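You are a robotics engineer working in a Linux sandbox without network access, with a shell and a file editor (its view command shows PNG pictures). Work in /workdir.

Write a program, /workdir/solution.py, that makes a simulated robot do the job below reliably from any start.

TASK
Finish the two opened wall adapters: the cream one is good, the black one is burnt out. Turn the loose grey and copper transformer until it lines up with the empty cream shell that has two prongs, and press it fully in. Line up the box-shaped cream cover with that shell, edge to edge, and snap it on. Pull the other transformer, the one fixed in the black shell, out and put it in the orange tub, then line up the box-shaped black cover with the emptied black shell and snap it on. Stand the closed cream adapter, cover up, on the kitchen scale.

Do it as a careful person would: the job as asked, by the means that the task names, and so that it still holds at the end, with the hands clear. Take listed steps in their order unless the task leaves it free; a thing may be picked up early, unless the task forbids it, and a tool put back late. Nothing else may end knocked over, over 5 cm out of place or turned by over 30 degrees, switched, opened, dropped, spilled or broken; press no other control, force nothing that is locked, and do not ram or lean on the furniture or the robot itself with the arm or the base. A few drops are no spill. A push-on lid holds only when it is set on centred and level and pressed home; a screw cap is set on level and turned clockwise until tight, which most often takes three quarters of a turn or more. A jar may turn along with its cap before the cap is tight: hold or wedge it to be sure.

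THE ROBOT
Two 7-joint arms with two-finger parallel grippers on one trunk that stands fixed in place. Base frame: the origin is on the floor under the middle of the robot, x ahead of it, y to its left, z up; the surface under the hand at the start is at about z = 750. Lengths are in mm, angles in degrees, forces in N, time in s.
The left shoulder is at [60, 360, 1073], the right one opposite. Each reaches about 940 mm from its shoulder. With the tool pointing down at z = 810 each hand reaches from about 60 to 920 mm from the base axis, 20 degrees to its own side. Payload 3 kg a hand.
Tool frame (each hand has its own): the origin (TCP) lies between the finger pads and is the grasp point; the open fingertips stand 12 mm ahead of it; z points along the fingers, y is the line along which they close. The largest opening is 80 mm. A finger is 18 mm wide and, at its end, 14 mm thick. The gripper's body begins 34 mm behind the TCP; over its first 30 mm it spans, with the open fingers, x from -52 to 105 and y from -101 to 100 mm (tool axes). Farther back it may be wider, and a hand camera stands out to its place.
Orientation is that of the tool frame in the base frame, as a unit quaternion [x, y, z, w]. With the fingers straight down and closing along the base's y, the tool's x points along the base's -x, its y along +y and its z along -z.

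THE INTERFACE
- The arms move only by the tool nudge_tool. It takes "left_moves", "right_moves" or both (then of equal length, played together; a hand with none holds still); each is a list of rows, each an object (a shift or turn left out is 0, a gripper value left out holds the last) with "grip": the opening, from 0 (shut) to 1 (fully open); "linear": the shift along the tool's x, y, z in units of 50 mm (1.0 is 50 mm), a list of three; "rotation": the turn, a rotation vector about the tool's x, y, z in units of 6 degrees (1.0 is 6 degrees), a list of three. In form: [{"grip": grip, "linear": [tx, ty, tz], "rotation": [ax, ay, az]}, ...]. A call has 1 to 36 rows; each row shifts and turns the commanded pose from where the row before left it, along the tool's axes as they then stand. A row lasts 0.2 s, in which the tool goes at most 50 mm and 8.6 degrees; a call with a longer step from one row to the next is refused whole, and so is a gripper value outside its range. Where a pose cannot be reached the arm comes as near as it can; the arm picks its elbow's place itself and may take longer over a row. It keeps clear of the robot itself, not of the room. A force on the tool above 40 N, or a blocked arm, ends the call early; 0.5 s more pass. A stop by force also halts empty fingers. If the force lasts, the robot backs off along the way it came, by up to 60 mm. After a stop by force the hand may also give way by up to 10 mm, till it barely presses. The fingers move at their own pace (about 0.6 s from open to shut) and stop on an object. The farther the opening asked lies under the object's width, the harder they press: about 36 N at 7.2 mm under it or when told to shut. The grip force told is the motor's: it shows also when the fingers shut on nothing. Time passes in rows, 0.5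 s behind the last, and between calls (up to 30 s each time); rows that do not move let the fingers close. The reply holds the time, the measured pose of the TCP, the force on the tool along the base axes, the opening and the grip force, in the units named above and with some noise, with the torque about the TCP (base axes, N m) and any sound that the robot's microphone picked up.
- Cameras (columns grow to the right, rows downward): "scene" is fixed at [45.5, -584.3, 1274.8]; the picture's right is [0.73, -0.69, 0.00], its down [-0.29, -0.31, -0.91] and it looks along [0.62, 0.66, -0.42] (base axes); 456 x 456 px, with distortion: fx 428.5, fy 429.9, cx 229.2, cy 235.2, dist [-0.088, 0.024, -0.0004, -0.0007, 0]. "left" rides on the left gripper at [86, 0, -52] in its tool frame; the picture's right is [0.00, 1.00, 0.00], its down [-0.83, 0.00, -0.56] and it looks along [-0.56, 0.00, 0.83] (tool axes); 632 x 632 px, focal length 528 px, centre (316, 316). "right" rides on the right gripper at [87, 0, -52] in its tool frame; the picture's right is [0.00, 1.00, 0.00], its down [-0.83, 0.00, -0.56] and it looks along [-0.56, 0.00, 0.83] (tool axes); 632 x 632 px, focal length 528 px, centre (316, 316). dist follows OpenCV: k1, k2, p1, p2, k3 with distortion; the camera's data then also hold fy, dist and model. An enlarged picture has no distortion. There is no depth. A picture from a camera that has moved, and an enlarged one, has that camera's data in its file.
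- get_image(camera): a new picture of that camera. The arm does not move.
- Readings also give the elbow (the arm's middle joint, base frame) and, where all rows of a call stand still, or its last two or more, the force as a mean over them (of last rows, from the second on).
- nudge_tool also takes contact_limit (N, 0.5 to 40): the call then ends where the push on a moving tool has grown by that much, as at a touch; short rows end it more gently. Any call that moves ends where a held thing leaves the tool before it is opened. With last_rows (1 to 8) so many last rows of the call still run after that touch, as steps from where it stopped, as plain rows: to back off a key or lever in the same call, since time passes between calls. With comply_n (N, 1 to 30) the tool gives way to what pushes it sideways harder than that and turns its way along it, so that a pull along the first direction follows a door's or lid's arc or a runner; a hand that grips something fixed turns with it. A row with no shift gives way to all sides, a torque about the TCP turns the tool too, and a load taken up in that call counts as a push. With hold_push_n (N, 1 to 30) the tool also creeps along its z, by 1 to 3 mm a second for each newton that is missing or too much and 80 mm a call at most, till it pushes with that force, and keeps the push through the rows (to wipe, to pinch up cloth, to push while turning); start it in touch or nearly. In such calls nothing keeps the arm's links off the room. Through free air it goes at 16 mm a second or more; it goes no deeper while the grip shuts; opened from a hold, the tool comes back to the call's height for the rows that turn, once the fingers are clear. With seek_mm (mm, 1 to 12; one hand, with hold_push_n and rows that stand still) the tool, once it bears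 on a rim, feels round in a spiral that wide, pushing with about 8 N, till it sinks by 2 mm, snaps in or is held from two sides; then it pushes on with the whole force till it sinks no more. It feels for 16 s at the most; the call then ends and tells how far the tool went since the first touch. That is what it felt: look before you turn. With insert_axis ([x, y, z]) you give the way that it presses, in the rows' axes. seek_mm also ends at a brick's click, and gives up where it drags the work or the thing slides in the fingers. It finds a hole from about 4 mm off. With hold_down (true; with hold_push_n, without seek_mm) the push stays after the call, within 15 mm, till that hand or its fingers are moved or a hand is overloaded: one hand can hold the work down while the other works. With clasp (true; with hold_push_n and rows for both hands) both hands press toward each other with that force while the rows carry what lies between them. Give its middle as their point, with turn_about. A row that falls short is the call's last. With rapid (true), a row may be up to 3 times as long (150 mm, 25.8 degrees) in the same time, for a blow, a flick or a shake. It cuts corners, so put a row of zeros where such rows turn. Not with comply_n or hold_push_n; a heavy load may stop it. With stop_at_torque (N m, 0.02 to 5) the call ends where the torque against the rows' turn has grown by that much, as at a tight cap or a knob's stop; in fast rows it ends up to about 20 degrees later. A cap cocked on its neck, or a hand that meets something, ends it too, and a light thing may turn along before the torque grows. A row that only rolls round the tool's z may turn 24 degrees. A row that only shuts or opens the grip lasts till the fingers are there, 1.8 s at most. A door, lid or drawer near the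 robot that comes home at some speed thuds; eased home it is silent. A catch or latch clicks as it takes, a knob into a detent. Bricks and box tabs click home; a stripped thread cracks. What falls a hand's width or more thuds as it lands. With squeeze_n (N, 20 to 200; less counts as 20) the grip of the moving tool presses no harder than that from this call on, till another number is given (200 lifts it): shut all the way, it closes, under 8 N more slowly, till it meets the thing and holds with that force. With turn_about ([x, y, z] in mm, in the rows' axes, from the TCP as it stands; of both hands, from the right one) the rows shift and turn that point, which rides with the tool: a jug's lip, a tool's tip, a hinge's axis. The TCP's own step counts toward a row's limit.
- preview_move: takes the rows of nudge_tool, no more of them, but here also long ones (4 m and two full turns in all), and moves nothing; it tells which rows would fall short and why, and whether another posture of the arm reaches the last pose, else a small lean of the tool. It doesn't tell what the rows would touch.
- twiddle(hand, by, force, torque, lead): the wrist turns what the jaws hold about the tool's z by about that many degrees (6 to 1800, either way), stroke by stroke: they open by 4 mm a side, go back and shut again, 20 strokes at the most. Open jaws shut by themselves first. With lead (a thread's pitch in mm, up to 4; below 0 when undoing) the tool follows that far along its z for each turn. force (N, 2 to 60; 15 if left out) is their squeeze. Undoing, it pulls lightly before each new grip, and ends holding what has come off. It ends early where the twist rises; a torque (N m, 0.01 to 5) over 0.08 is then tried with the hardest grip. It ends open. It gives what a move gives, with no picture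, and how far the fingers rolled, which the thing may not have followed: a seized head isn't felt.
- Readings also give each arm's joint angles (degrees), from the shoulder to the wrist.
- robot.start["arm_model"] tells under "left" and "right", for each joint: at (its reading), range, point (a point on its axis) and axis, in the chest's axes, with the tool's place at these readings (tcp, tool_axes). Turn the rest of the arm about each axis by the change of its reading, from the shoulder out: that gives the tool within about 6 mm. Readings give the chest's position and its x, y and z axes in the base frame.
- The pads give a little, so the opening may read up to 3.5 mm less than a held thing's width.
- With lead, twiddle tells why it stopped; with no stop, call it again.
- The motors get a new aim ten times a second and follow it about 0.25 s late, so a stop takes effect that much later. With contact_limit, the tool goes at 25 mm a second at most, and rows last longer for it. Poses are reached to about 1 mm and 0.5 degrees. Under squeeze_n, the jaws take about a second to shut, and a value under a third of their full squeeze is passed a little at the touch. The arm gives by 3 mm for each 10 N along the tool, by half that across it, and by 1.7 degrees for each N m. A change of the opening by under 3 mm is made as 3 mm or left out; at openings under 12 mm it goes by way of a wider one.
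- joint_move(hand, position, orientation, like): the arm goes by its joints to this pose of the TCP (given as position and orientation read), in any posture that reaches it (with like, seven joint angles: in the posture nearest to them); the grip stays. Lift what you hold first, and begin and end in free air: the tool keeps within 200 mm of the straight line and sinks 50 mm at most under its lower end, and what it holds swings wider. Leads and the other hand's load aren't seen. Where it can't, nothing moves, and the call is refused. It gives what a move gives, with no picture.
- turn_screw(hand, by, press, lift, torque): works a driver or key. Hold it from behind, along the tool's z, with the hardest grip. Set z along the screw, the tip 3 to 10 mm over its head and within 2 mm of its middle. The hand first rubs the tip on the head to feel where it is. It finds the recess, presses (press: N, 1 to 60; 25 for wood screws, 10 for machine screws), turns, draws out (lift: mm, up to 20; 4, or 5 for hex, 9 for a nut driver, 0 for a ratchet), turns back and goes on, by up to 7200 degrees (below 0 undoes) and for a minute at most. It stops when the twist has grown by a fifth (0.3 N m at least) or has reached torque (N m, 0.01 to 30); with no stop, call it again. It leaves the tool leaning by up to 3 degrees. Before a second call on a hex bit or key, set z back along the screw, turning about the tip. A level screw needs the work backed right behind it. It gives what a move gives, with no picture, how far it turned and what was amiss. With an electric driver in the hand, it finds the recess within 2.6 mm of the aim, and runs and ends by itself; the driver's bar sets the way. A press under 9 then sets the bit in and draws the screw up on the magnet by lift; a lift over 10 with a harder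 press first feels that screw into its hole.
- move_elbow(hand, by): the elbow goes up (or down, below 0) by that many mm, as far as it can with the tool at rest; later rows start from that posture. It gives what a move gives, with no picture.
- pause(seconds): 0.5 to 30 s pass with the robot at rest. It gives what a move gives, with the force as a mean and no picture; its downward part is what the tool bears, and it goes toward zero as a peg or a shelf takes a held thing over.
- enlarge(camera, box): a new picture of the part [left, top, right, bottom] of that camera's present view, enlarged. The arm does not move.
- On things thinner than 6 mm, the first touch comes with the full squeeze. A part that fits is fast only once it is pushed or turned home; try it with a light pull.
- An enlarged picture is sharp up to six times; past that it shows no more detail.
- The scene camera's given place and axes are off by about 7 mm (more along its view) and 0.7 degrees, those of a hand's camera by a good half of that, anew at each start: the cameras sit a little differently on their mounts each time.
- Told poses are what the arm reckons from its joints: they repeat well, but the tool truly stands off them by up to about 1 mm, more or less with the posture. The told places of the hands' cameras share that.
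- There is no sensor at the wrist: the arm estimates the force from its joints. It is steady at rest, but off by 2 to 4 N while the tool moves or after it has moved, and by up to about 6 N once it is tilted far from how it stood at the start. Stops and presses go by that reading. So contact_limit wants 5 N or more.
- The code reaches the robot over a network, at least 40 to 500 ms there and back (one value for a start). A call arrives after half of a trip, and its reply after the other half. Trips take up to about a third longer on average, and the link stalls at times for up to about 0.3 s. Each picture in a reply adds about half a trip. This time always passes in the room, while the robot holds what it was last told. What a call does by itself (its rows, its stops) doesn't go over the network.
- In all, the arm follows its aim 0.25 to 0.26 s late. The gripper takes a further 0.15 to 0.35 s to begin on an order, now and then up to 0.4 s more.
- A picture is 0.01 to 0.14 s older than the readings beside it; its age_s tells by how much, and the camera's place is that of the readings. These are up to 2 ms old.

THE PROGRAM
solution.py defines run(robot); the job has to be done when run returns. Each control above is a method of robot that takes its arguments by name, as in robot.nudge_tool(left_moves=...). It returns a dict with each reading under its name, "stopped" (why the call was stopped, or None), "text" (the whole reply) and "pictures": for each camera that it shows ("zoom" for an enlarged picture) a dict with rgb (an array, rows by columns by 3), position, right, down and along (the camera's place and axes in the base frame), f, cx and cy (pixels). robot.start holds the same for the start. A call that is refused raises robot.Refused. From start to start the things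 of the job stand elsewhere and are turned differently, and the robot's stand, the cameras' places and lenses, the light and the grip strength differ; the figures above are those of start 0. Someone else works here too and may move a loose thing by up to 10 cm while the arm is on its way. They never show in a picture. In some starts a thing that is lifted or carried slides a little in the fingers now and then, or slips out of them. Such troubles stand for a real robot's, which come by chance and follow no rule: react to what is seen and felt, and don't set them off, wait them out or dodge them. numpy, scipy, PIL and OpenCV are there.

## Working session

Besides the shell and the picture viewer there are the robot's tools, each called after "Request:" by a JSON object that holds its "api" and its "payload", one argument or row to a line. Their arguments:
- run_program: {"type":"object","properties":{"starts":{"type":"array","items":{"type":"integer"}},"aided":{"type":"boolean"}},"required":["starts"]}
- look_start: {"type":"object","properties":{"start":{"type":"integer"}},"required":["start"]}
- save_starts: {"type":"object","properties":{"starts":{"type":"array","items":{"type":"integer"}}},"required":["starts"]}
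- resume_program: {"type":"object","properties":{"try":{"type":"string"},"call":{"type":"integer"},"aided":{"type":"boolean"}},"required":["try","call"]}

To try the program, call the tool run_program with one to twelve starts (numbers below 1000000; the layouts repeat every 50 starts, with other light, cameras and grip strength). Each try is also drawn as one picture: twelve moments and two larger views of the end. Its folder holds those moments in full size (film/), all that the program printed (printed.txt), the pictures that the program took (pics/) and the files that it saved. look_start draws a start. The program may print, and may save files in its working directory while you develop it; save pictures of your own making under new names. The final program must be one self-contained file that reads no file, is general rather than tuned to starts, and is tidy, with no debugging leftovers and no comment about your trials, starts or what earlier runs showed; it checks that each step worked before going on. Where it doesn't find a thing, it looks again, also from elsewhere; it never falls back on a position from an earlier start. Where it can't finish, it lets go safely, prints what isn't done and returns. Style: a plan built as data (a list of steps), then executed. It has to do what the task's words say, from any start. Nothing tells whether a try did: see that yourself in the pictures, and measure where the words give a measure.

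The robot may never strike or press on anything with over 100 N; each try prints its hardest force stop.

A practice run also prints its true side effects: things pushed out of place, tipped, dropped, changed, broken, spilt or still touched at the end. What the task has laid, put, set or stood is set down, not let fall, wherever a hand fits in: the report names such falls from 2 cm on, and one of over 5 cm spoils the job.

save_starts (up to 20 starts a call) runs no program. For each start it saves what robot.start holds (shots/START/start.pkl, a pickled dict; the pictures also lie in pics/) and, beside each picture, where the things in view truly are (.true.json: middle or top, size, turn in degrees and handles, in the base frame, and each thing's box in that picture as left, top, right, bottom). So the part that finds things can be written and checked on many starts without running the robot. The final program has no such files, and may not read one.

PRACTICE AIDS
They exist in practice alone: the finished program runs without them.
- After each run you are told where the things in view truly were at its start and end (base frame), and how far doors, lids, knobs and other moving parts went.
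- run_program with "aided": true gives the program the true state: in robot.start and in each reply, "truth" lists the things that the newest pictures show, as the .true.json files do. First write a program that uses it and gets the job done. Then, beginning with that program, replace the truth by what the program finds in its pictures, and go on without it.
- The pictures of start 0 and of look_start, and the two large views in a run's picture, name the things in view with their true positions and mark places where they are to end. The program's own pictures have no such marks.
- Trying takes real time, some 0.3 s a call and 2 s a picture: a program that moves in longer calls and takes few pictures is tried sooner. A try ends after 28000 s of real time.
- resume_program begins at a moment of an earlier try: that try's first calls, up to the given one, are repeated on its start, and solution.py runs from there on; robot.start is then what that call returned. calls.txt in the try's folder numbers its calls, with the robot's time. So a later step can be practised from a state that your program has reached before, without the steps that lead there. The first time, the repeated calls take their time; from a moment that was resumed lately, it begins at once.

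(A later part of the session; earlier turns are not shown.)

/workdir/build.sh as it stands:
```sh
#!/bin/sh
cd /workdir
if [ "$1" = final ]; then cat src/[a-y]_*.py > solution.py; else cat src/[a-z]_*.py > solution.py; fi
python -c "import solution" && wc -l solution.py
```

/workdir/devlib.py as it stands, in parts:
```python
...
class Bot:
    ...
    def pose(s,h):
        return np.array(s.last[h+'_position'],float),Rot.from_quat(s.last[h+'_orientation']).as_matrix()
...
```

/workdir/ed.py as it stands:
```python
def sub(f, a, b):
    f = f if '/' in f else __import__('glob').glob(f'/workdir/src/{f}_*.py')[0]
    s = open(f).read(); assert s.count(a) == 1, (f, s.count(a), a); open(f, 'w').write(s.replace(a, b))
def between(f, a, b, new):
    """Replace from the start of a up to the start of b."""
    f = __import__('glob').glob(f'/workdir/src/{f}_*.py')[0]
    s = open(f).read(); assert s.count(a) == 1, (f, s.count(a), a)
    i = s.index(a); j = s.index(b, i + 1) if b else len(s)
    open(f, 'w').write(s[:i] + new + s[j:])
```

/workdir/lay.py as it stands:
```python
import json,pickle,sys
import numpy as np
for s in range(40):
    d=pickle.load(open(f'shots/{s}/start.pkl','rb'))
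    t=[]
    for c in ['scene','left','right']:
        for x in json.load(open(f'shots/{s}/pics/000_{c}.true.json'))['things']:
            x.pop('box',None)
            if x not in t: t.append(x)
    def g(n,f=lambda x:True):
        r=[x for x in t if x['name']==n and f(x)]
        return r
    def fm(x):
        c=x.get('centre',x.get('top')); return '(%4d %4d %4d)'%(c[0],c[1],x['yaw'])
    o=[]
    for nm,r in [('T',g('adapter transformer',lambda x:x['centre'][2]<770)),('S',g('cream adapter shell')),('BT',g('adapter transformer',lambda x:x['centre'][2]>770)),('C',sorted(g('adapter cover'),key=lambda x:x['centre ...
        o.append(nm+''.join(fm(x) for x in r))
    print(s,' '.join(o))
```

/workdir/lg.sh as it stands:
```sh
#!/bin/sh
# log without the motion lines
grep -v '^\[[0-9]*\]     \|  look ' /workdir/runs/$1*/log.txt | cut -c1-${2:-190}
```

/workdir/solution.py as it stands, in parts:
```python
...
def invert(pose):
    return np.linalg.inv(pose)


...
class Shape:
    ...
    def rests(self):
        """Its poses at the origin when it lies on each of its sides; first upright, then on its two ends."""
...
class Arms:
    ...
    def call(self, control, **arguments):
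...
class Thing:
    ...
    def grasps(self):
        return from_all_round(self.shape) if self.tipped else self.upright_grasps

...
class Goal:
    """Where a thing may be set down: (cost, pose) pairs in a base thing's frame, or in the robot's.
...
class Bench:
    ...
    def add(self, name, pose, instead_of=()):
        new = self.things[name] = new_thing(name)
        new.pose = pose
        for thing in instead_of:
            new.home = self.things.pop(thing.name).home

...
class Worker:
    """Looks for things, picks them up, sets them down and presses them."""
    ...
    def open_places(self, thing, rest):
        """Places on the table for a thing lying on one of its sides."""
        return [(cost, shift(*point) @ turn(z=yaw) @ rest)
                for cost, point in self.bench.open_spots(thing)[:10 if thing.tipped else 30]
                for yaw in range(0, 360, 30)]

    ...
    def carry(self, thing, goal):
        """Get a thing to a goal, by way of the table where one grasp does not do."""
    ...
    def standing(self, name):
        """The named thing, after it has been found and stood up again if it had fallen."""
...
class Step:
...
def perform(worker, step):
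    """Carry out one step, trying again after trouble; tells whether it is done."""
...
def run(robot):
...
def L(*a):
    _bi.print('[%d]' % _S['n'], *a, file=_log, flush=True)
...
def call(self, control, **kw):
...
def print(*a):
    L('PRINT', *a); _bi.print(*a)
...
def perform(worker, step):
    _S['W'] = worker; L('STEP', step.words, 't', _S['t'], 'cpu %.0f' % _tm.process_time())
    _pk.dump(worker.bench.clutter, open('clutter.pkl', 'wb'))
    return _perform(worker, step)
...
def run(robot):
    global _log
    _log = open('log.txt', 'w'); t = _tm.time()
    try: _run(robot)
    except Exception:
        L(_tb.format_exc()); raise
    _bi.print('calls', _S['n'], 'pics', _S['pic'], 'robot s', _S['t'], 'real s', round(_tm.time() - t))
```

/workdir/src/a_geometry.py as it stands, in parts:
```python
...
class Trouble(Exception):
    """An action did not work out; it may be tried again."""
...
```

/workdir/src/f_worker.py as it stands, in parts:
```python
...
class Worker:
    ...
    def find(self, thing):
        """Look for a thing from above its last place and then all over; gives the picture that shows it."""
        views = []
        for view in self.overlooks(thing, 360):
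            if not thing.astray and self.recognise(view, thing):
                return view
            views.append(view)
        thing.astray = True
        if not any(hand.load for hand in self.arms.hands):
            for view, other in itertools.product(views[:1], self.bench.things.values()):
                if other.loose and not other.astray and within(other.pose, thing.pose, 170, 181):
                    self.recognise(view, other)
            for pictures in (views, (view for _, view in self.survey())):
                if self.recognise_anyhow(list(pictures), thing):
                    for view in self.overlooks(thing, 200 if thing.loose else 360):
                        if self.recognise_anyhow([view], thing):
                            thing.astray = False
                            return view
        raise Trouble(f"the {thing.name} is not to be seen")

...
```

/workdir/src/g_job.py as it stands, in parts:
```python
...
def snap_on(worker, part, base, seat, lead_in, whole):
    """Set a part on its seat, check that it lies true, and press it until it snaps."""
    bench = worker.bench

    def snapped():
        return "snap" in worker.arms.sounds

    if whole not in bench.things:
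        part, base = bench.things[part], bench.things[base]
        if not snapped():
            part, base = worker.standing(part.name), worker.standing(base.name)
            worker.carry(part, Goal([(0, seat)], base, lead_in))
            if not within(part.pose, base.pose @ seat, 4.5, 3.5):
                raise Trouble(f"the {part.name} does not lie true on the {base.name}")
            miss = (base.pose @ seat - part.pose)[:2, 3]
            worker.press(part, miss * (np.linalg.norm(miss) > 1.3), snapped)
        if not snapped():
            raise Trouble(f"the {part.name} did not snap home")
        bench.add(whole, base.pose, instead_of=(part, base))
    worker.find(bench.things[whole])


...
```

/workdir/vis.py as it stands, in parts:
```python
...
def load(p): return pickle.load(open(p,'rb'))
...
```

```bash
cd /workdir && sed -i 's/self.overlooks(thing, 200 if thing.loose else 360)/self.overlooks(thing, 170 if thing.loose else 360)/' src/f_worker.py && python - <<'EOF'
from ed import *
sub('g','''        if not snapped():
            raise Trouble(f"the {part.name} did not snap home")''','''        if not snapped():
            part.astray = True
            raise Trouble(f"the {part.name} did not snap home")''')
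EOF
cat probe_head.py; ./lg.sh 023_start1 150 | head -40; ./lg.sh 023_start1 150 | sed -n '/STEP stand the cream/,$p'; ./lg.sh 023_start5 150 | sed -n '/STEP stand the cream/,$p'; python lay.py | head -50
```

```text
import pickle
def resumed(robot, run, n):
    """Worker restored to view n of a run."""
    import glob
    d = pickle.load(open(glob.glob(f'/workdir/runs/{run}*/v{n:03d}.pkl')[0], 'rb'))
    s0 = pickle.load(open('/workdir/shots/0/start.pkl', 'rb'))
    class R:
        start = s0; Refused = robot.Refused
        def __getattr__(s, k): return getattr(robot, k)
    w = Worker(R())
    w.arms.call('pause', seconds=0.5)
    hand = getattr(w.arms, d['hand']); hand.mount = d['mount']
    for k, p in d['things'].items(): w.bench.add(k, p)
    if d['load']:
        hand.load = w.bench.things[d['load']]; hand.hold = invert(hand.load.pose) @ d['tool']
    return w, hand
def tr(robot, hand):
    t = robot.get_image(camera=hand.name)['truth']
    return [(x['name'][-6:], x['centre'], x['yaw'], x['tilt']) for x in t if 'adapter' in x['name'] and 'centre' in x and np.hypot(*np.subtract(x['centre'][:2], hand.pose[:2, 3])) < 60]
[0] STEP find the things t 0 cpu 0
[18]   IDENT {'tub': '(830.1 311.1 750.0 y92.1 l0.0)', 'scale': '(819.7 102.0 750.0 y-89.9 l0.0)', 'open black adapter': '(605.9 74.2 750.0 y-90.2 l0.
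[18]   IDENT {'black cover': '(597.5 222.0 750.0 y-89.8 l0.0)'} 15.0s
[18] STEP check the left camera t 25.7 cpu 32
[20]   REC v009 black cover True (599.7 221.8 750.0 y-89.9 l0.0) moved 2.3 0.1 ERR(-1.8 -0.3 0.0 y0.1) tilt0 0.83/1.0 0.68/1.0 0.1s
[32]   CAL 6 [-2.7 -1.4  2.7] [-0.4   0.01  0.11] (600.1 218.8 750.0 y-90.0 l0.0) misfit 0.25
[32] STEP check the right camera t 77.3 cpu 33
[35]   REC v016 cream cover True (623.8 -315.6 750.0 y-90.2 l0.0) moved 4.0 0.3 ERR(-4.4 3.8 0.0 y-0.2) tilt0 0.97/1.0 0.70/1.0 0.1s
[47]   CAL 6 [-1.9 -3.3  2.5] [ 0.18  0.1  -0.26] (620.9 -319.6 750.0 y-90.1 l0.0) misfit 0.23
[47] STEP map the bench t 106.5 cpu 33
[47] STEP press the loose transformer into the cream shell t 106.5 cpu 35
[50]   REC v023 loose transformer True (465.9 -268.8 750.0 y6.3 l0.0) moved 0.8 0.3 ERR(1.2 0.7 0.0 y0.3) tilt0 0.87/0.9 0.70/0.9 0.1s
[57]   LOAD v024 loose transformer change [1.4 0.6 0.2] [ 0.1 -1.9 -0.3] ERR(1.0 1.4 0.2 y-0.2) tilt2 0.85/0.8
[57]   REC v024 cream shell True (660.7 -115.5 750.0 y16.9 l0.0) moved 0.9 0.1 ERR(1.2 0.1 0.0 y-0.1) tilt0 0.86/0.9 0.78/0.9 0.1s
[59]   LOAD v025 loose transformer change [ 0.   0.  -0.5] [-0.   0.1  0. ] ERR(0.6 1.1 0.1 y-0.2) tilt0 0.86/0.8
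[66]   REC v026 loose transformer True (661.1 -115.0 753.0 y16.9 l0.0) moved 0.6 0.0 ERR(1.3 1.4 -1.0 y-0.1) tilt0 0.77/0.9 0.58/0.9 0.1s
[80]   REC v027 open cream adapter True (661.4 -115.2 750.0 y16.9 l0.0) moved 0.8 0.1 ERR(1.0 0.4 0.0 y-0.1) tilt0 0.90/0.9 0.74/0.9 0.1s
[80] STEP snap the cream cover on t 156.7 cpu 35
[83]   REC v028 cream cover True (620.8 -319.8 750.0 y-90.0 l0.0) moved 0.3 0.1 ERR(-0.2 0.8 0.0 y-0.0) tilt0 0.95/1.0 0.75/1.0 0.1s
[90]   LOAD v029 cream cover change [0.5 0.2 0.4] [ 0.7 -0.2 -0. ] ERR(1.1 0.3 -0.1 y0.3) tilt0 0.89/0.7
[90]   REC v029 open cream adapter True (661.2 -115.9 750.0 y17.1 l0.0) moved 0.7 0.2 ERR(0.6 -0.2 0.0 y0.1) tilt0 0.82/0.8 0.68/0.8 0.1s
[92]   LOAD v030 cream cover change [ 0.   0.1 -0.3] [ 0.1  0.1 -0.2] ERR(0.6 0.4 1.0 y0.0) tilt1 0.88/0.7
[99]   REC v031 cream cover True (662.0 -115.1 772.0 y17.1 l0.0) moved 1.2 0.1 ERR(1.3 0.6 -1.0 y0.1) tilt0 0.87/1.0 0.70/1.0 0.1s
[113]   REC v032 cream adapter True (661.1 -115.4 750.0 y16.7 l0.0) moved 0.8 0.5 ERR(0.9 1.2 0.0 y-0.3) tilt0 0.95/0.9 0.70/0.9 0.1s
[113] STEP pull the transformer out of the black shell t 207.0 cpu 36
[116]   REC v033 open black adapter True (600.1 68.7 750.0 y-89.9 l0.0) moved 2.5 0.0 ERR(1.3 -0.4 0.0 y0.1) tilt0 0.84/0.9 0.74/0.9 0.1s
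[119]   REC v034 open black adapter True (599.7 68.9 750.0 y-90.0 l0.0) moved 0.4 0.1 ERR(1.1 -0.8 0.0 y0.0) tilt0 0.87/0.9 0.76/0.9 0.1s
[126]   LOAD v035 open black adapter change [ 1.3 -0.1  1.1] [-0.1 -1.8  0.1] ERR(1.0 -0.8 0.6 y-0.1) tilt2 0.83/0.9
[133]   REC v036 open black adapter True (600.7 68.6 750.0 y-40.2 l0.0) moved 0.7 0.2 ERR(0.6 -1.1 0.0 y-0.2) tilt0 0.86/0.9 0.76/0.9 0.1s
[137]   REC v037 open black adapter True (601.6 70.4 750.0 y-40.0 l0.0) moved 2.1 0.2 ERR(0.2 0.8 0.0 y-0.0) tilt0 0.73/0.9 0.62/0.9 0.1s
[166]   REC v038 burnt transformer True (597.8 60.8 753.0 y-40.0 l0.2) moved 3.0 0.0 ERR(1.2 -0.4 -1.0 y-0.0) tilt0 0.91/0.9 0.77/0.8 0.1s
[166] STEP put that transformer in the orange tub t 297.5 cpu 37
[168]   REC v039 tub True (829.9 308.9 750.0 y-88.0 l0.0) moved 1.9 0.0 ERR(1.1 -0.1 0.0 y0.0) tilt0 0.90/1.0 0.90/1.0 0.1s
[171]   REC v040 burnt transformer True (597.6 60.9 753.0 y-40.0 l0.2) moved 0.1 0.0 ERR(1.1 -0.5 -1.0 y0.0) tilt0 0.84/0.9 0.76/0.9 0.1s
[179]   LOAD v041 burnt transformer change [1.  0.1 1.8] [-0.3 -2.9 -0.5] ERR(0.6 -0.1 0.9 y0.4) tilt3 0.80/0.9
[186]   REC v042 burnt transformer True (808.0 307.7 754.0 y2.0 l0.0) moved 0.5 0.0 ERR(-0.3 -0.4 0.0 y-0.0) tilt0 0.78/0.9 0.68/0.9 0.1s
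[189]   REC v043 tub True (830.0 309.1 750.0 y-88.0 l0.0) moved 0.3 0.0 ERR(0.9 -0.0 0.0 y0.0) tilt0 0.90/1.0 0.90/1.0 0.0s
[189] STEP snap the black cover on t 338.1 cpu 38
[192]   REC v044 black cover True (600.1 219.2 750.0 y-90.0 l0.0) moved 0.8 0.2 ERR(0.8 0.1 0.0 y0.0) tilt0 0.89/1.0 0.63/1.0 0.1s
[199]   LOAD v045 black cover change [ 0.4 -0.5 -0. ] [ 0.8 -0.4 -0.3] ERR(1.4 -0.7 0.3 y0.5) tilt1 0.69/0.7
[238] STEP stand the cream adapter on the scale t 409.0 cpu 39
[241]   REC v052 scale True (819.7 99.2 750.0 y-89.8 l0.0) moved 1.9 0.2 ERR(0.8 -0.3 0.0 y0.2) tilt0 0.70/1.0 0.69/1.0 0.74/1.0 0.72/1.0 0.26/1.0 0.2
[244]   REC v053 cream adapter True (659.9 -117.9 750.0 y16.4 l0.0) moved 2.7 0.3 ERR(-0.9 -0.7 0.0 y-0.6) tilt0 0.88/1.0 0.70/1.0 0.1s
[251]   LOAD v054 cream adapter change [-0.4  2.2  0.8] [ 1.8 -0.1  0.8] ERR(-0.5 1.4 0.2 y0.1) tilt0 0.63/0.7 0.61/0.7 0.30/0.7 0.46/0.6 0.49/0.8 0.1
[258]   REC v055 cream adapter True (836.6 99.6 768.0 y59.8 l0.0) moved 1.2 0.3 ERR(-0.9 -0.5 0.0 y-0.2) tilt0 0.71/0.9 0.55/1.0 0.38/0.8 0.41/0.8 0.0
[261]   REC v056 scale True (819.5 99.3 750.0 y-89.9 l0.0) moved 0.2 0.0 ERR(0.7 -0.5 0.0 y0.1) tilt0 0.71/0.8 0.70/0.8 0.20/0.8 0.18/0.8 0.35/0.9 0.3
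[261] STEP take the hands away t 449.6 cpu 41
[262] PRINT All steps are done.
[242] STEP stand the cream adapter on the scale t 443.4 cpu 42
[245]   REC v052 scale True (818.6 150.2 750.0 y-89.8 l0.0) moved 1.4 0.2 ERR(-0.2 -1.4 0.0 y0.2) tilt0 0.71/1.0 0.66/1.0 0.73/1.0 0.68/1.0 0.24/1.0 0
[248]   REC v053 cream adapter True (523.2 -164.6 750.0 y55.8 l0.0) moved 2.3 0.6 ERR(0.0 0.9 0.0 y0.8) tilt0 0.85/0.9 0.68/1.0 0.1s
[255]   LOAD v054 cream adapter change [0.5 1.4 0.6] [ 1.5  0.1 -0.6] ERR(0.1 1.9 0.1 y-0.7) tilt0 0.57/0.8 0.57/0.8 0.37/0.7 0.45/0.7 0.43/0.9 0.30/0
[262]   REC v055 cream adapter True (836.9 149.7 768.0 y91.9 l0.0) moved 0.6 1.7 ERR(-0.4 1.5 0.0 y0.9) tilt0 0.63/1.0 0.50/1.0 0.30/0.8 0.28/0.8 0.13
[265]   REC v056 scale True (818.4 150.3 750.0 y-89.8 l0.0) moved 0.2 0.0 ERR(-0.3 -1.6 0.0 y0.2) tilt0 0.69/0.8 0.64/0.8 0.24/0.9 0.23/0.9 0.34/0.9 0
[265] STEP take the hands away t 492.4 cpu 44
[266] PRINT All steps are done.
0 T( 555 -201  115) S( 477  -69  -89) BT( 608   23  -90) C( 620 -370  -90)( 600  170  -90) tub( 830  260  -88) sc( 838   50  -90)
1 T( 461 -262    6) S( 660 -116   17) BT( 608   73  -90) C( 620 -320  -90)( 600  220  -90) tub( 830  310  -88) sc( 838  100  -90)
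2 T( 494   26   61) S( 723 -378 -178) BT( 608   23  -90) C( 620 -370  -90)( 600  170  -90) tub( 830  260  -88) sc( 838   50  -90)
3 T( 438 -120 -154) S( 692 -280    3) BT( 558   73  -90) C( 570 -320  -90)( 550  220  -90) tub( 780  310  -88) sc( 788  100  -90)
4 T( 567 -129 -101) S( 429 -200  -97) BT( 558   73  -90) C( 570 -320  -90)( 550  220  -90) tub( 728  298  -94) sc( 788  100  -90)
5 T( 737 -241 -165) S( 524 -165   55) BT( 608  123  -90) C( 620 -270  -90)( 600  270  -90) tub( 830  360  -88) sc( 838  150  -90)
6 T( 791 -183  112) S( 482 -150   18) BT( 608  123  -90) C( 620 -270  -90)( 600  270  -90) tub( 831  333   90) sc( 838  150  -90)
7 T( 666 -282  -22) S( 441  -75   89) BT( 558   73  -90) C( 570 -320  -90)( 550  220  -90) tub( 780  310  -88) sc( 788  100  -90)
8 T( 467  -93   66) S( 639 -335  180) BT( 458   23  -90) C( 470 -370  -90)( 450  170  -90) tub( 680  260  -88) sc( 688   50  -90)
9 T( 445  -20  157) S( 750 -390 -100) BT( 608   23  -90) C( 620 -370  -90)( 600  170  -90) tub( 830  260  -88) sc( 838   50  -90)
10 T( 570  -69 -112) S( 380  -40  -55) BT( 508   73  -90) C( 520 -320  -90)( 500  220  -90) tub( 730  310  -88) sc( 738  100  -90)
11 T( 468  -84 -136) S( 631 -226  -55) BT( 608   23  -90) C( 620 -370  -90)( 600  170  -90) tub( 830  260  -88) sc( 838   50  -90)
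12 T( 578 -234  -31) S( 537 -491  172) BT( 558   23  -90) C( 570 -370  -90)( 550  170  -90) tub( 780  260  -88) sc( 788   50  -90)
13 T( 470 -178   90) S( 712 -256   38) BT( 558  123  -90) C( 570 -270  -90)( 550  270  -90) tub( 780  360  -88) sc( 788  150  -90)
14 T( 451    6 -154) S( 567  -21  174) BT( 558  123  -90) C( 570 -270  -90)( 550  270  -90) tub( 780  360  -88) sc( 788  150  -90)
15 T( 642 -276 -119) S( 480 -350  174) BT( 608   23  -90) C( 620 -370  -90)( 600  170  -90) tub( 830  260  -88) sc( 838   50  -90)
16 T( 253 -213  -80) S( 312  -77   11) BT( 408   73  -90) C( 420 -320  -90)( 400  220  -90) tub( 630  310  -88) sc( 638  100  -90)
17 T( 667  -64   -4) S( 478 -113   50) BT( 608   23  -90) C( 620 -370  -90)( 600  170  -90) tub( 830  260  -88) sc( 838   50  -90)
18 T( 592  -17  -98) S( 531 -373  148) BT( 608  123  -90) C( 620 -270  -90)( 600  270  -90) tub( 830  360  -88) sc( 838  150  -90)
19 T( 429   65  -74) S( 696 -342  -40) BT( 558   73  -90) C( 570 -320  -90)( 550  220  -90) tub( 780  310  -88) sc( 788  100  -90)
20 T( 480 -311   56) S( 720 -268 -159) BT( 608   73  -90) C( 620 -320  -90)( 600  220  -90) tub( 830  310  -88) sc( 838  100  -90)
21 T( 580  -91   40) S( 451 -233   18) BT( 558   73  -90) C( 570 -320  -90)( 550  220  -90) tub( 780  310  -88) sc( 788  100  -90)
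22 T( 556 -231   71) S( 421 -163  139) BT( 558   73  -90) C( 570 -320  -90)( 550  220  -90) tub( 780  310  -88) sc( 788  100  -90)
23 T( 628 -238  -47) S( 485 -307  143) BT( 608   73  -90) C( 620 -320  -90)( 600  220  -90) tub( 830  310  -88) sc( 838  100  -90)
24 T( 681  -50   86) S( 513 -129   82) BT( 608   73  -90) C( 620 -320  -90)( 600  220  -90) tub( 830  310  -88) sc( 838  100  -90)
25 T( 726 -228   38) S( 469 -187  120) BT( 608  123  -90) C( 620 -270  -90)( 600  270  -90) tub( 830  360  -88) sc( 838  150  -90)
26 T( 360  -49    3) S( 466 -210   22) BT( 408   73  -90) C( 420 -320  -90)( 400  220  -90) tub( 854  410 -179) sc( 638  100  -90)
27 T( 507 -228  145) S( 516  -59  168) BT( 608  123  -90) C( 620 -270  -90)( 600  270  -90) tub( 830  360  -88) sc( 838  150  -90)
28 T( 675  -53   14) S( 595 -377 -169) BT( 608  123  -90) C( 620 -270  -90)( 600  270  -90) tub( 830  360  -88) sc( 838  150  -90)
29 T( 583  -23  115) S( 437 -100 -144) BT( 558  123  -90) C( 570 -270  -90)( 550  270  -90) tub( 780  360  -88) sc( 788  150  -90)
30 T( 453  -54 -115) S( 577 -184 -174) BT( 608   73  -90) C( 620 -320  -90)( 600  220  -90) tub( 830  310  -88) sc( 838  100  -90)
31 T( 546  -77 -124) S( 473 -269  138) BT( 608   73  -90) C( 620 -320  -90)( 600  220  -90) tub( 830  310  -88) sc( 838  100  -90)
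32 T( 628 -147   -3) S( 695 -397    6) BT( 558   23  -90) C( 570 -370  -90)( 550  170  -90) tub( 740  241  -97) sc( 788   50  -90)
33 T( 479  -17   60) S( 499 -361  151) BT( 608   23  -90) C( 620 -370  -90)( 600  170  -90) tub( 614  322 -177) sc( 838   50  -90)
34 T( 589 -215   44) S( 411  -90  -33) BT( 458  123  -90) C( 470 -270  -90)( 450  270  -90) tub( 680  360  -88) sc( 688  150  -90)
35 T( 551  -96  -99) S( 500 -254   85) BT( 608   73  -90) C( 620 -320  -90)( 600  220  -90) tub( 830  310  -88) sc( 838  100  -90)
36 T( 591 -222 -130) S( 689 -263  -94) BT( 558   73  -90) C( 570 -320  -90)( 550  220  -90) tub( 780  310  -88) sc( 788  100  -90)
37 T( 561  -75 -157) S( 457 -218  -89) BT( 608   73  -90) C( 620 -320  -90)( 600  220  -90) tub( 830  310  -88) sc( 838  100  -90)
38 T( 427  -37   96) S( 547  -54    8) BT( 558   73  -90) C( 570 -320  -90)( 550  220  -90) tub( 780  310  -88) sc( 788  100  -90)
39 T( 492 -149 -168) S( 371 -223   13) BT( 458  123  -90) C( 470 -270  -90)( 450  270  -90) tub( 612  338   93) sc( 688  150  -90)
```

```bash
cd /workdir && cat > probe_head.py <<'EOF'

import pickle, glob
def resumed(robot, run, n):
    """Worker restored to view n of a run."""
    folder = glob.glob(f'/workdir/runs/{run}*')[0]
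    d = pickle.load(open(f'{folder}/v{n:03d}.pkl', 'rb'))
    s0 = pickle.load(open('/workdir/shots/0/start.pkl', 'rb'))
    class R:
        start = s0; Refused = robot.Refused
        def __getattr__(s, k): return getattr(robot, k)
    w = Worker(R()); _S['W'] = w
    w.arms.call('pause', seconds=0.5)
    for f in sorted(glob.glob(f'{folder}/v*.pkl')):
        e = pickle.load(open(f, 'rb')); h = getattr(w.arms, e['hand']); h.mount = e['mount']; h.lens = invert(e['tool']) @ e['told']
    hand = getattr(w.arms, d['hand'])
    for k, p in d['things'].items(): w.bench.add(k, p)
    w.bench.clutter = pickle.load(open(f'{folder}/clutter.pkl', 'rb'))
    first = pickle.load(open(f'{folder}/v023.pkl', 'rb'))['things']
    w.bench.work_area = cv2.convexHull(np.array([p[:2, 3] for k, p in first.items() if k not in ('tub', 'scale')], np.float32))
    if d['load']:
        hand.load = w.bench.things[d['load']]; hand.hold = invert(hand.load.pose) @ d['tool']; hand.grasp = hand.load.grasps[0]
    return w, hand
def tr(robot, hand):
    t = robot.get_image(camera=hand.name)['truth']
    return [(x['name'][-6:], x['centre'], x['yaw'], x['tilt']) for x in t if 'adapter' in x['name'] and 'centre' in x and np.hypot(*np.subtract(x['centre'][:2], hand.pose[:2, 3])) < 60]
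def flip(w, thing, sides):
    real = Thing.tipped
    for k in sides:
        Thing.tipped = property(lambda s: True if s is thing else real.fget(s))
        L('FLIP', thing.name, k)
        try: w.carry(thing, Goal(w.open_places(thing, thing.shape.rests[k])))
        finally: Thing.tipped = real
EOF
cat > p1.py <<'EOF'
def _run(robot):
    w, hand = resumed(robot, '023_start1', 23)
    for name, sides in (('loose transformer', (1, 5)), ('cream cover', (1, 5)), ('loose transformer', (3,)), ('black cover', (1, 5))):
        thing = w.bench.things[name]
        try: flip(w, thing, sides)
        except Trouble as t: print('flip', t)
        thing.astray = True
        def stand(w): w.standing(name)
        print(name, perform(w, Step('stand ' + name, stand)))
EOF
./build.sh; cat probe_head.py p1.py >> solution.py
```

```text
1679 solution.py
```

Request:
{"api": "resume_program", "payload": {
  "try": "023_start1",
  "call": 47,
  "aided": true
}}

```text
start 1: the program crashed; ended at 115 s after 5 calls; force stops 0; side effects: none; picture: runs/024_start1/film.png
truly, at the start (base frame, mm): adapter transformer middle [461.0, -262.0, 769.0], turned 6.0 degrees; cream adapter shell top [660.0, -116.0, 753.0], turned 17.0 degrees; wall adapter middle [650.0, -112.0, 761.0], turned 17.0 degrees; adapter transformer middle [608.0, 73.0, 772.0], turned -90.0 degrees; copper tub middle [830.0, 310.0, 782.0], turned -88.0 degrees; wall adapter middle [607.0, 78.0, 761.0], turned -90.0 degrees; kitchen scale pan top [838.0, 100.0, 768.0], turned -90.0 degrees; adapter cover middle [600.0, 220.0, 765.0], turned -90.0 degrees; adapter cover middle [620.0, -320.0, 765.0], turned -90.0 degrees; kitchen scale tare button middle [734.0, 45.0, 769.0], slid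 to -0.0 (shut 0.0, open 2.0); bundled power cord middle [768.0, -102.0, 763.0], turned -90.0 degrees; kitchen scale middle [820.0, 100.0, 759.0], turned -90.0 degrees; small copper coil middle [870.0, 340.0, 760.0], turned -90.0 degrees; boards tub middle [834.0, 500.0, 782.0], turned -92.0 degrees
truly, at the end (base frame, mm): adapter transformer middle [461.0, -262.0, 769.0], turned 6.0 degrees; cream adapter shell top [660.0, -116.0, 753.0], turned 17.0 degrees; wall adapter middle [650.0, -112.0, 761.0], turned 17.0 degrees; adapter transformer middle [608.0, 73.0, 772.0], turned -90.0 degrees; copper tub middle [830.0, 310.0, 782.0], turned -88.0 degrees; wall adapter middle [607.0, 78.0, 761.0], turned -90.0 degrees; kitchen scale pan top [838.0, 100.0, 768.0], turned -90.0 degrees; adapter cover middle [620.0, -320.0, 765.0], turned -90.0 degrees; bundled power cord middle [768.0, -102.0, 763.0], turned -90.0 degrees; kitchen scale tare button middle [734.0, 45.0, 769.0], slid to -0.0 (shut 0.0, open 2.0); adapter cover middle [600.0, 220.0, 765.0], turned -90.0 degrees; gold cable connector middle [873.0, -322.0, 756.0], turned -167.0 degrees; power lead middle [864.0, -51.0, 767.0]
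truly, parts that move: kitchen scale tare button slides from 0 (shut) to 2 (open) mm: -0 at the start, -0 to -0 on the way, -0 at the end
Traceback (most recent call last):
  File "solution.py", line 1676, in run
    try: _run(robot)
         ~~~~^^^^^^^
  File "solution.py", line 1716, in _run
    try: flip(w, thing, sides)
         ~~~~^^^^^^^^^^^^^^^^^
  File "solution.py", line 1710, in flip
    try: w.carry(thing, Goal(w.open_places(thing, thing.shape.rests[k])))
         ~~~~~~~^^^^^^^^^^^^^^^^^^^^^^^^^^^^^^^^^^^^^^^^^^^^^^^^^^^^^^^^^
  File "solution.py", line 1226, in carry
    hand = next((hand for hand in self.arms.hands if hand.load is thing), None) or self.take(thing, goal)
                                                                                   ~~~~~~~~~^^^^^^^^^^^^^
  File "solution.py", line 1173, in take
    return hand if self.close_on(hand, thing, grasp) else None
                   ~~~~~~~~~~~~~^^^^^^^^^^^^^^^^^^^^
  File "solution.py", line 1133, in close_on
    if self.arms.other(hand).load is not thing and not self.recognise(view, thing):
                                                       ~~~~~~~~~~~~~~^^^^^^^^^^^^^
  File "solution.py", line 1644, in recognise
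    L('  REC v%03d' % view.number, thing.name, ok, _f(thing.pose), 'moved %.1f %.1f' % apart(before, thing.pose), _truth_pose(thing), ' '.join(_scores[:12]), '%.1fs' % (_tm.time() - t)); return ok
                                                                                                                  ~~~~~~~~~~~^^^^^^^
  File "solution.py", line 1616, in _truth_pose
    return 'TRUE ' + str([(x['centre'], x['yaw'], x['tilt']) for x in _S['truth'] if 'adapter' in x['name'] and np.linalg.norm(m - x['centre']) < 40]) + ' mid %s' % m.round(1)
                                                                                                                                   ~^^^^^^^^^^
KeyError: 'centre'
```

```bash
cd /workdir && sed -i "s/if 'adapter' in x\['name'\] and np.linalg.norm(m/if 'adapter' in x['name'] and 'centre' in x and np.linalg.norm(m/" src/z_dev.py && ./build.sh; cat probe_head.py p1.py >> solution.py
```

```text
1679 solution.py
```

Request:
{"api": "resume_program", "payload": {
  "try": "023_start1",
  "call": 47,
  "aided": true
}}

```text
start 1: the program ran to its end; ended at 962 s after 480 calls; force stops 0; side effects: none; picture: runs/025_start1/film.png
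truly, at the start (base frame, mm): adapter transformer middle [461.0, -262.0, 769.0], turned 6.0 degrees; cream adapter shell top [660.0, -116.0, 753.0], turned 17.0 degrees; wall adapter middle [650.0, -112.0, 761.0], turned 17.0 degrees; adapter transformer middle [608.0, 73.0, 772.0], turned -90.0 degrees; copper tub middle [830.0, 310.0, 782.0], turned -88.0 degrees; wall adapter middle [607.0, 78.0, 761.0], turned -90.0 degrees; kitchen scale pan top [838.0, 100.0, 768.0], turned -90.0 degrees; adapter cover middle [600.0, 220.0, 765.0], turned -90.0 degrees; adapter cover middle [620.0, -320.0, 765.0], turned -90.0 degrees; kitchen scale tare button middle [734.0, 45.0, 769.0], slid to -0.0 (shut 0.0, open 2.0); bundled power cord middle [768.0, -102.0, 763.0], turned -90.0 degrees; kitchen scale middle [820.0, 100.0, 759.0], turned -90.0 degrees; small copper coil middle [870.0, 340.0, 760.0], turned -90.0 degrees; boards tub middle [834.0, 500.0, 782.0], turned -92.0 degrees
truly, at the end (base frame, mm): adapter transformer middle [457.0, -243.0, 769.0], turned 0.0 degrees; cream adapter shell top [660.0, -116.0, 753.0], turned 17.0 degrees; wall adapter middle [650.0, -112.0, 761.0], turned 17.0 degrees; adapter transformer middle [608.0, 73.0, 772.0], turned -90.0 degrees; copper tub middle [830.0, 310.0, 782.0], turned -88.0 degrees; wall adapter middle [607.0, 78.0, 761.0], turned -90.0 degrees; kitchen scale pan top [838.0, 100.0, 768.0], turned -90.0 degrees; adapter cover middle [610.0, 230.0, 765.0], turned 180.0 degrees; kitchen scale middle [820.0, 100.0, 759.0], turned -90.0 degrees; bundled power cord middle [768.0, -102.0, 763.0], turned -90.0 degrees; power lead middle [864.0, -51.0, 767.0]; adapter cover middle [611.0, -312.0, 790.0], turned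 -150.0 degrees; cord strain relief middle [919.0, -47.0, 818.0], turned -81.0 degrees; boards tub middle [834.0, 500.0, 782.0], turned -92.0 degrees; inner power wire middle [956.0, -50.0, 820.0]; disc loader frame middle [1029.0, 167.0, 765.0], turned 47.0 degrees
truly, parts that move: kitchen scale tare button slides from 0 (shut) to 2 (open) mm: -0 at the start, -0 to -0 on the way, -0 at the end
loose transformer True
flip the right hand did not get where it was sent (stopped in row 4 (right hand): the arm was blocked (forearm on something outside); the commanded pose is now the measured one)
Trouble (stand cream cover): the cream cover could not be brought to its place.
Trouble (stand cream cover): the cream cover could not be brought to its place.
Trouble (stand cream cover): the cream cover could not be brought to its place.
Trouble (stand cream cover): the cream cover could not be brought to its place.
Trouble (stand cream cover): the cream cover could not be brought to its place.
Trouble (stand cream cover): the cream cover could not be brought to its place.
Trouble (stand cream cover): the cream cover could not be brought to its place.
cream cover False
flip the right hand did not get where it was sent (out of reach)
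loose transformer True
black cover True
calls 480 pics 129 robot s 961.7 real s 824
```

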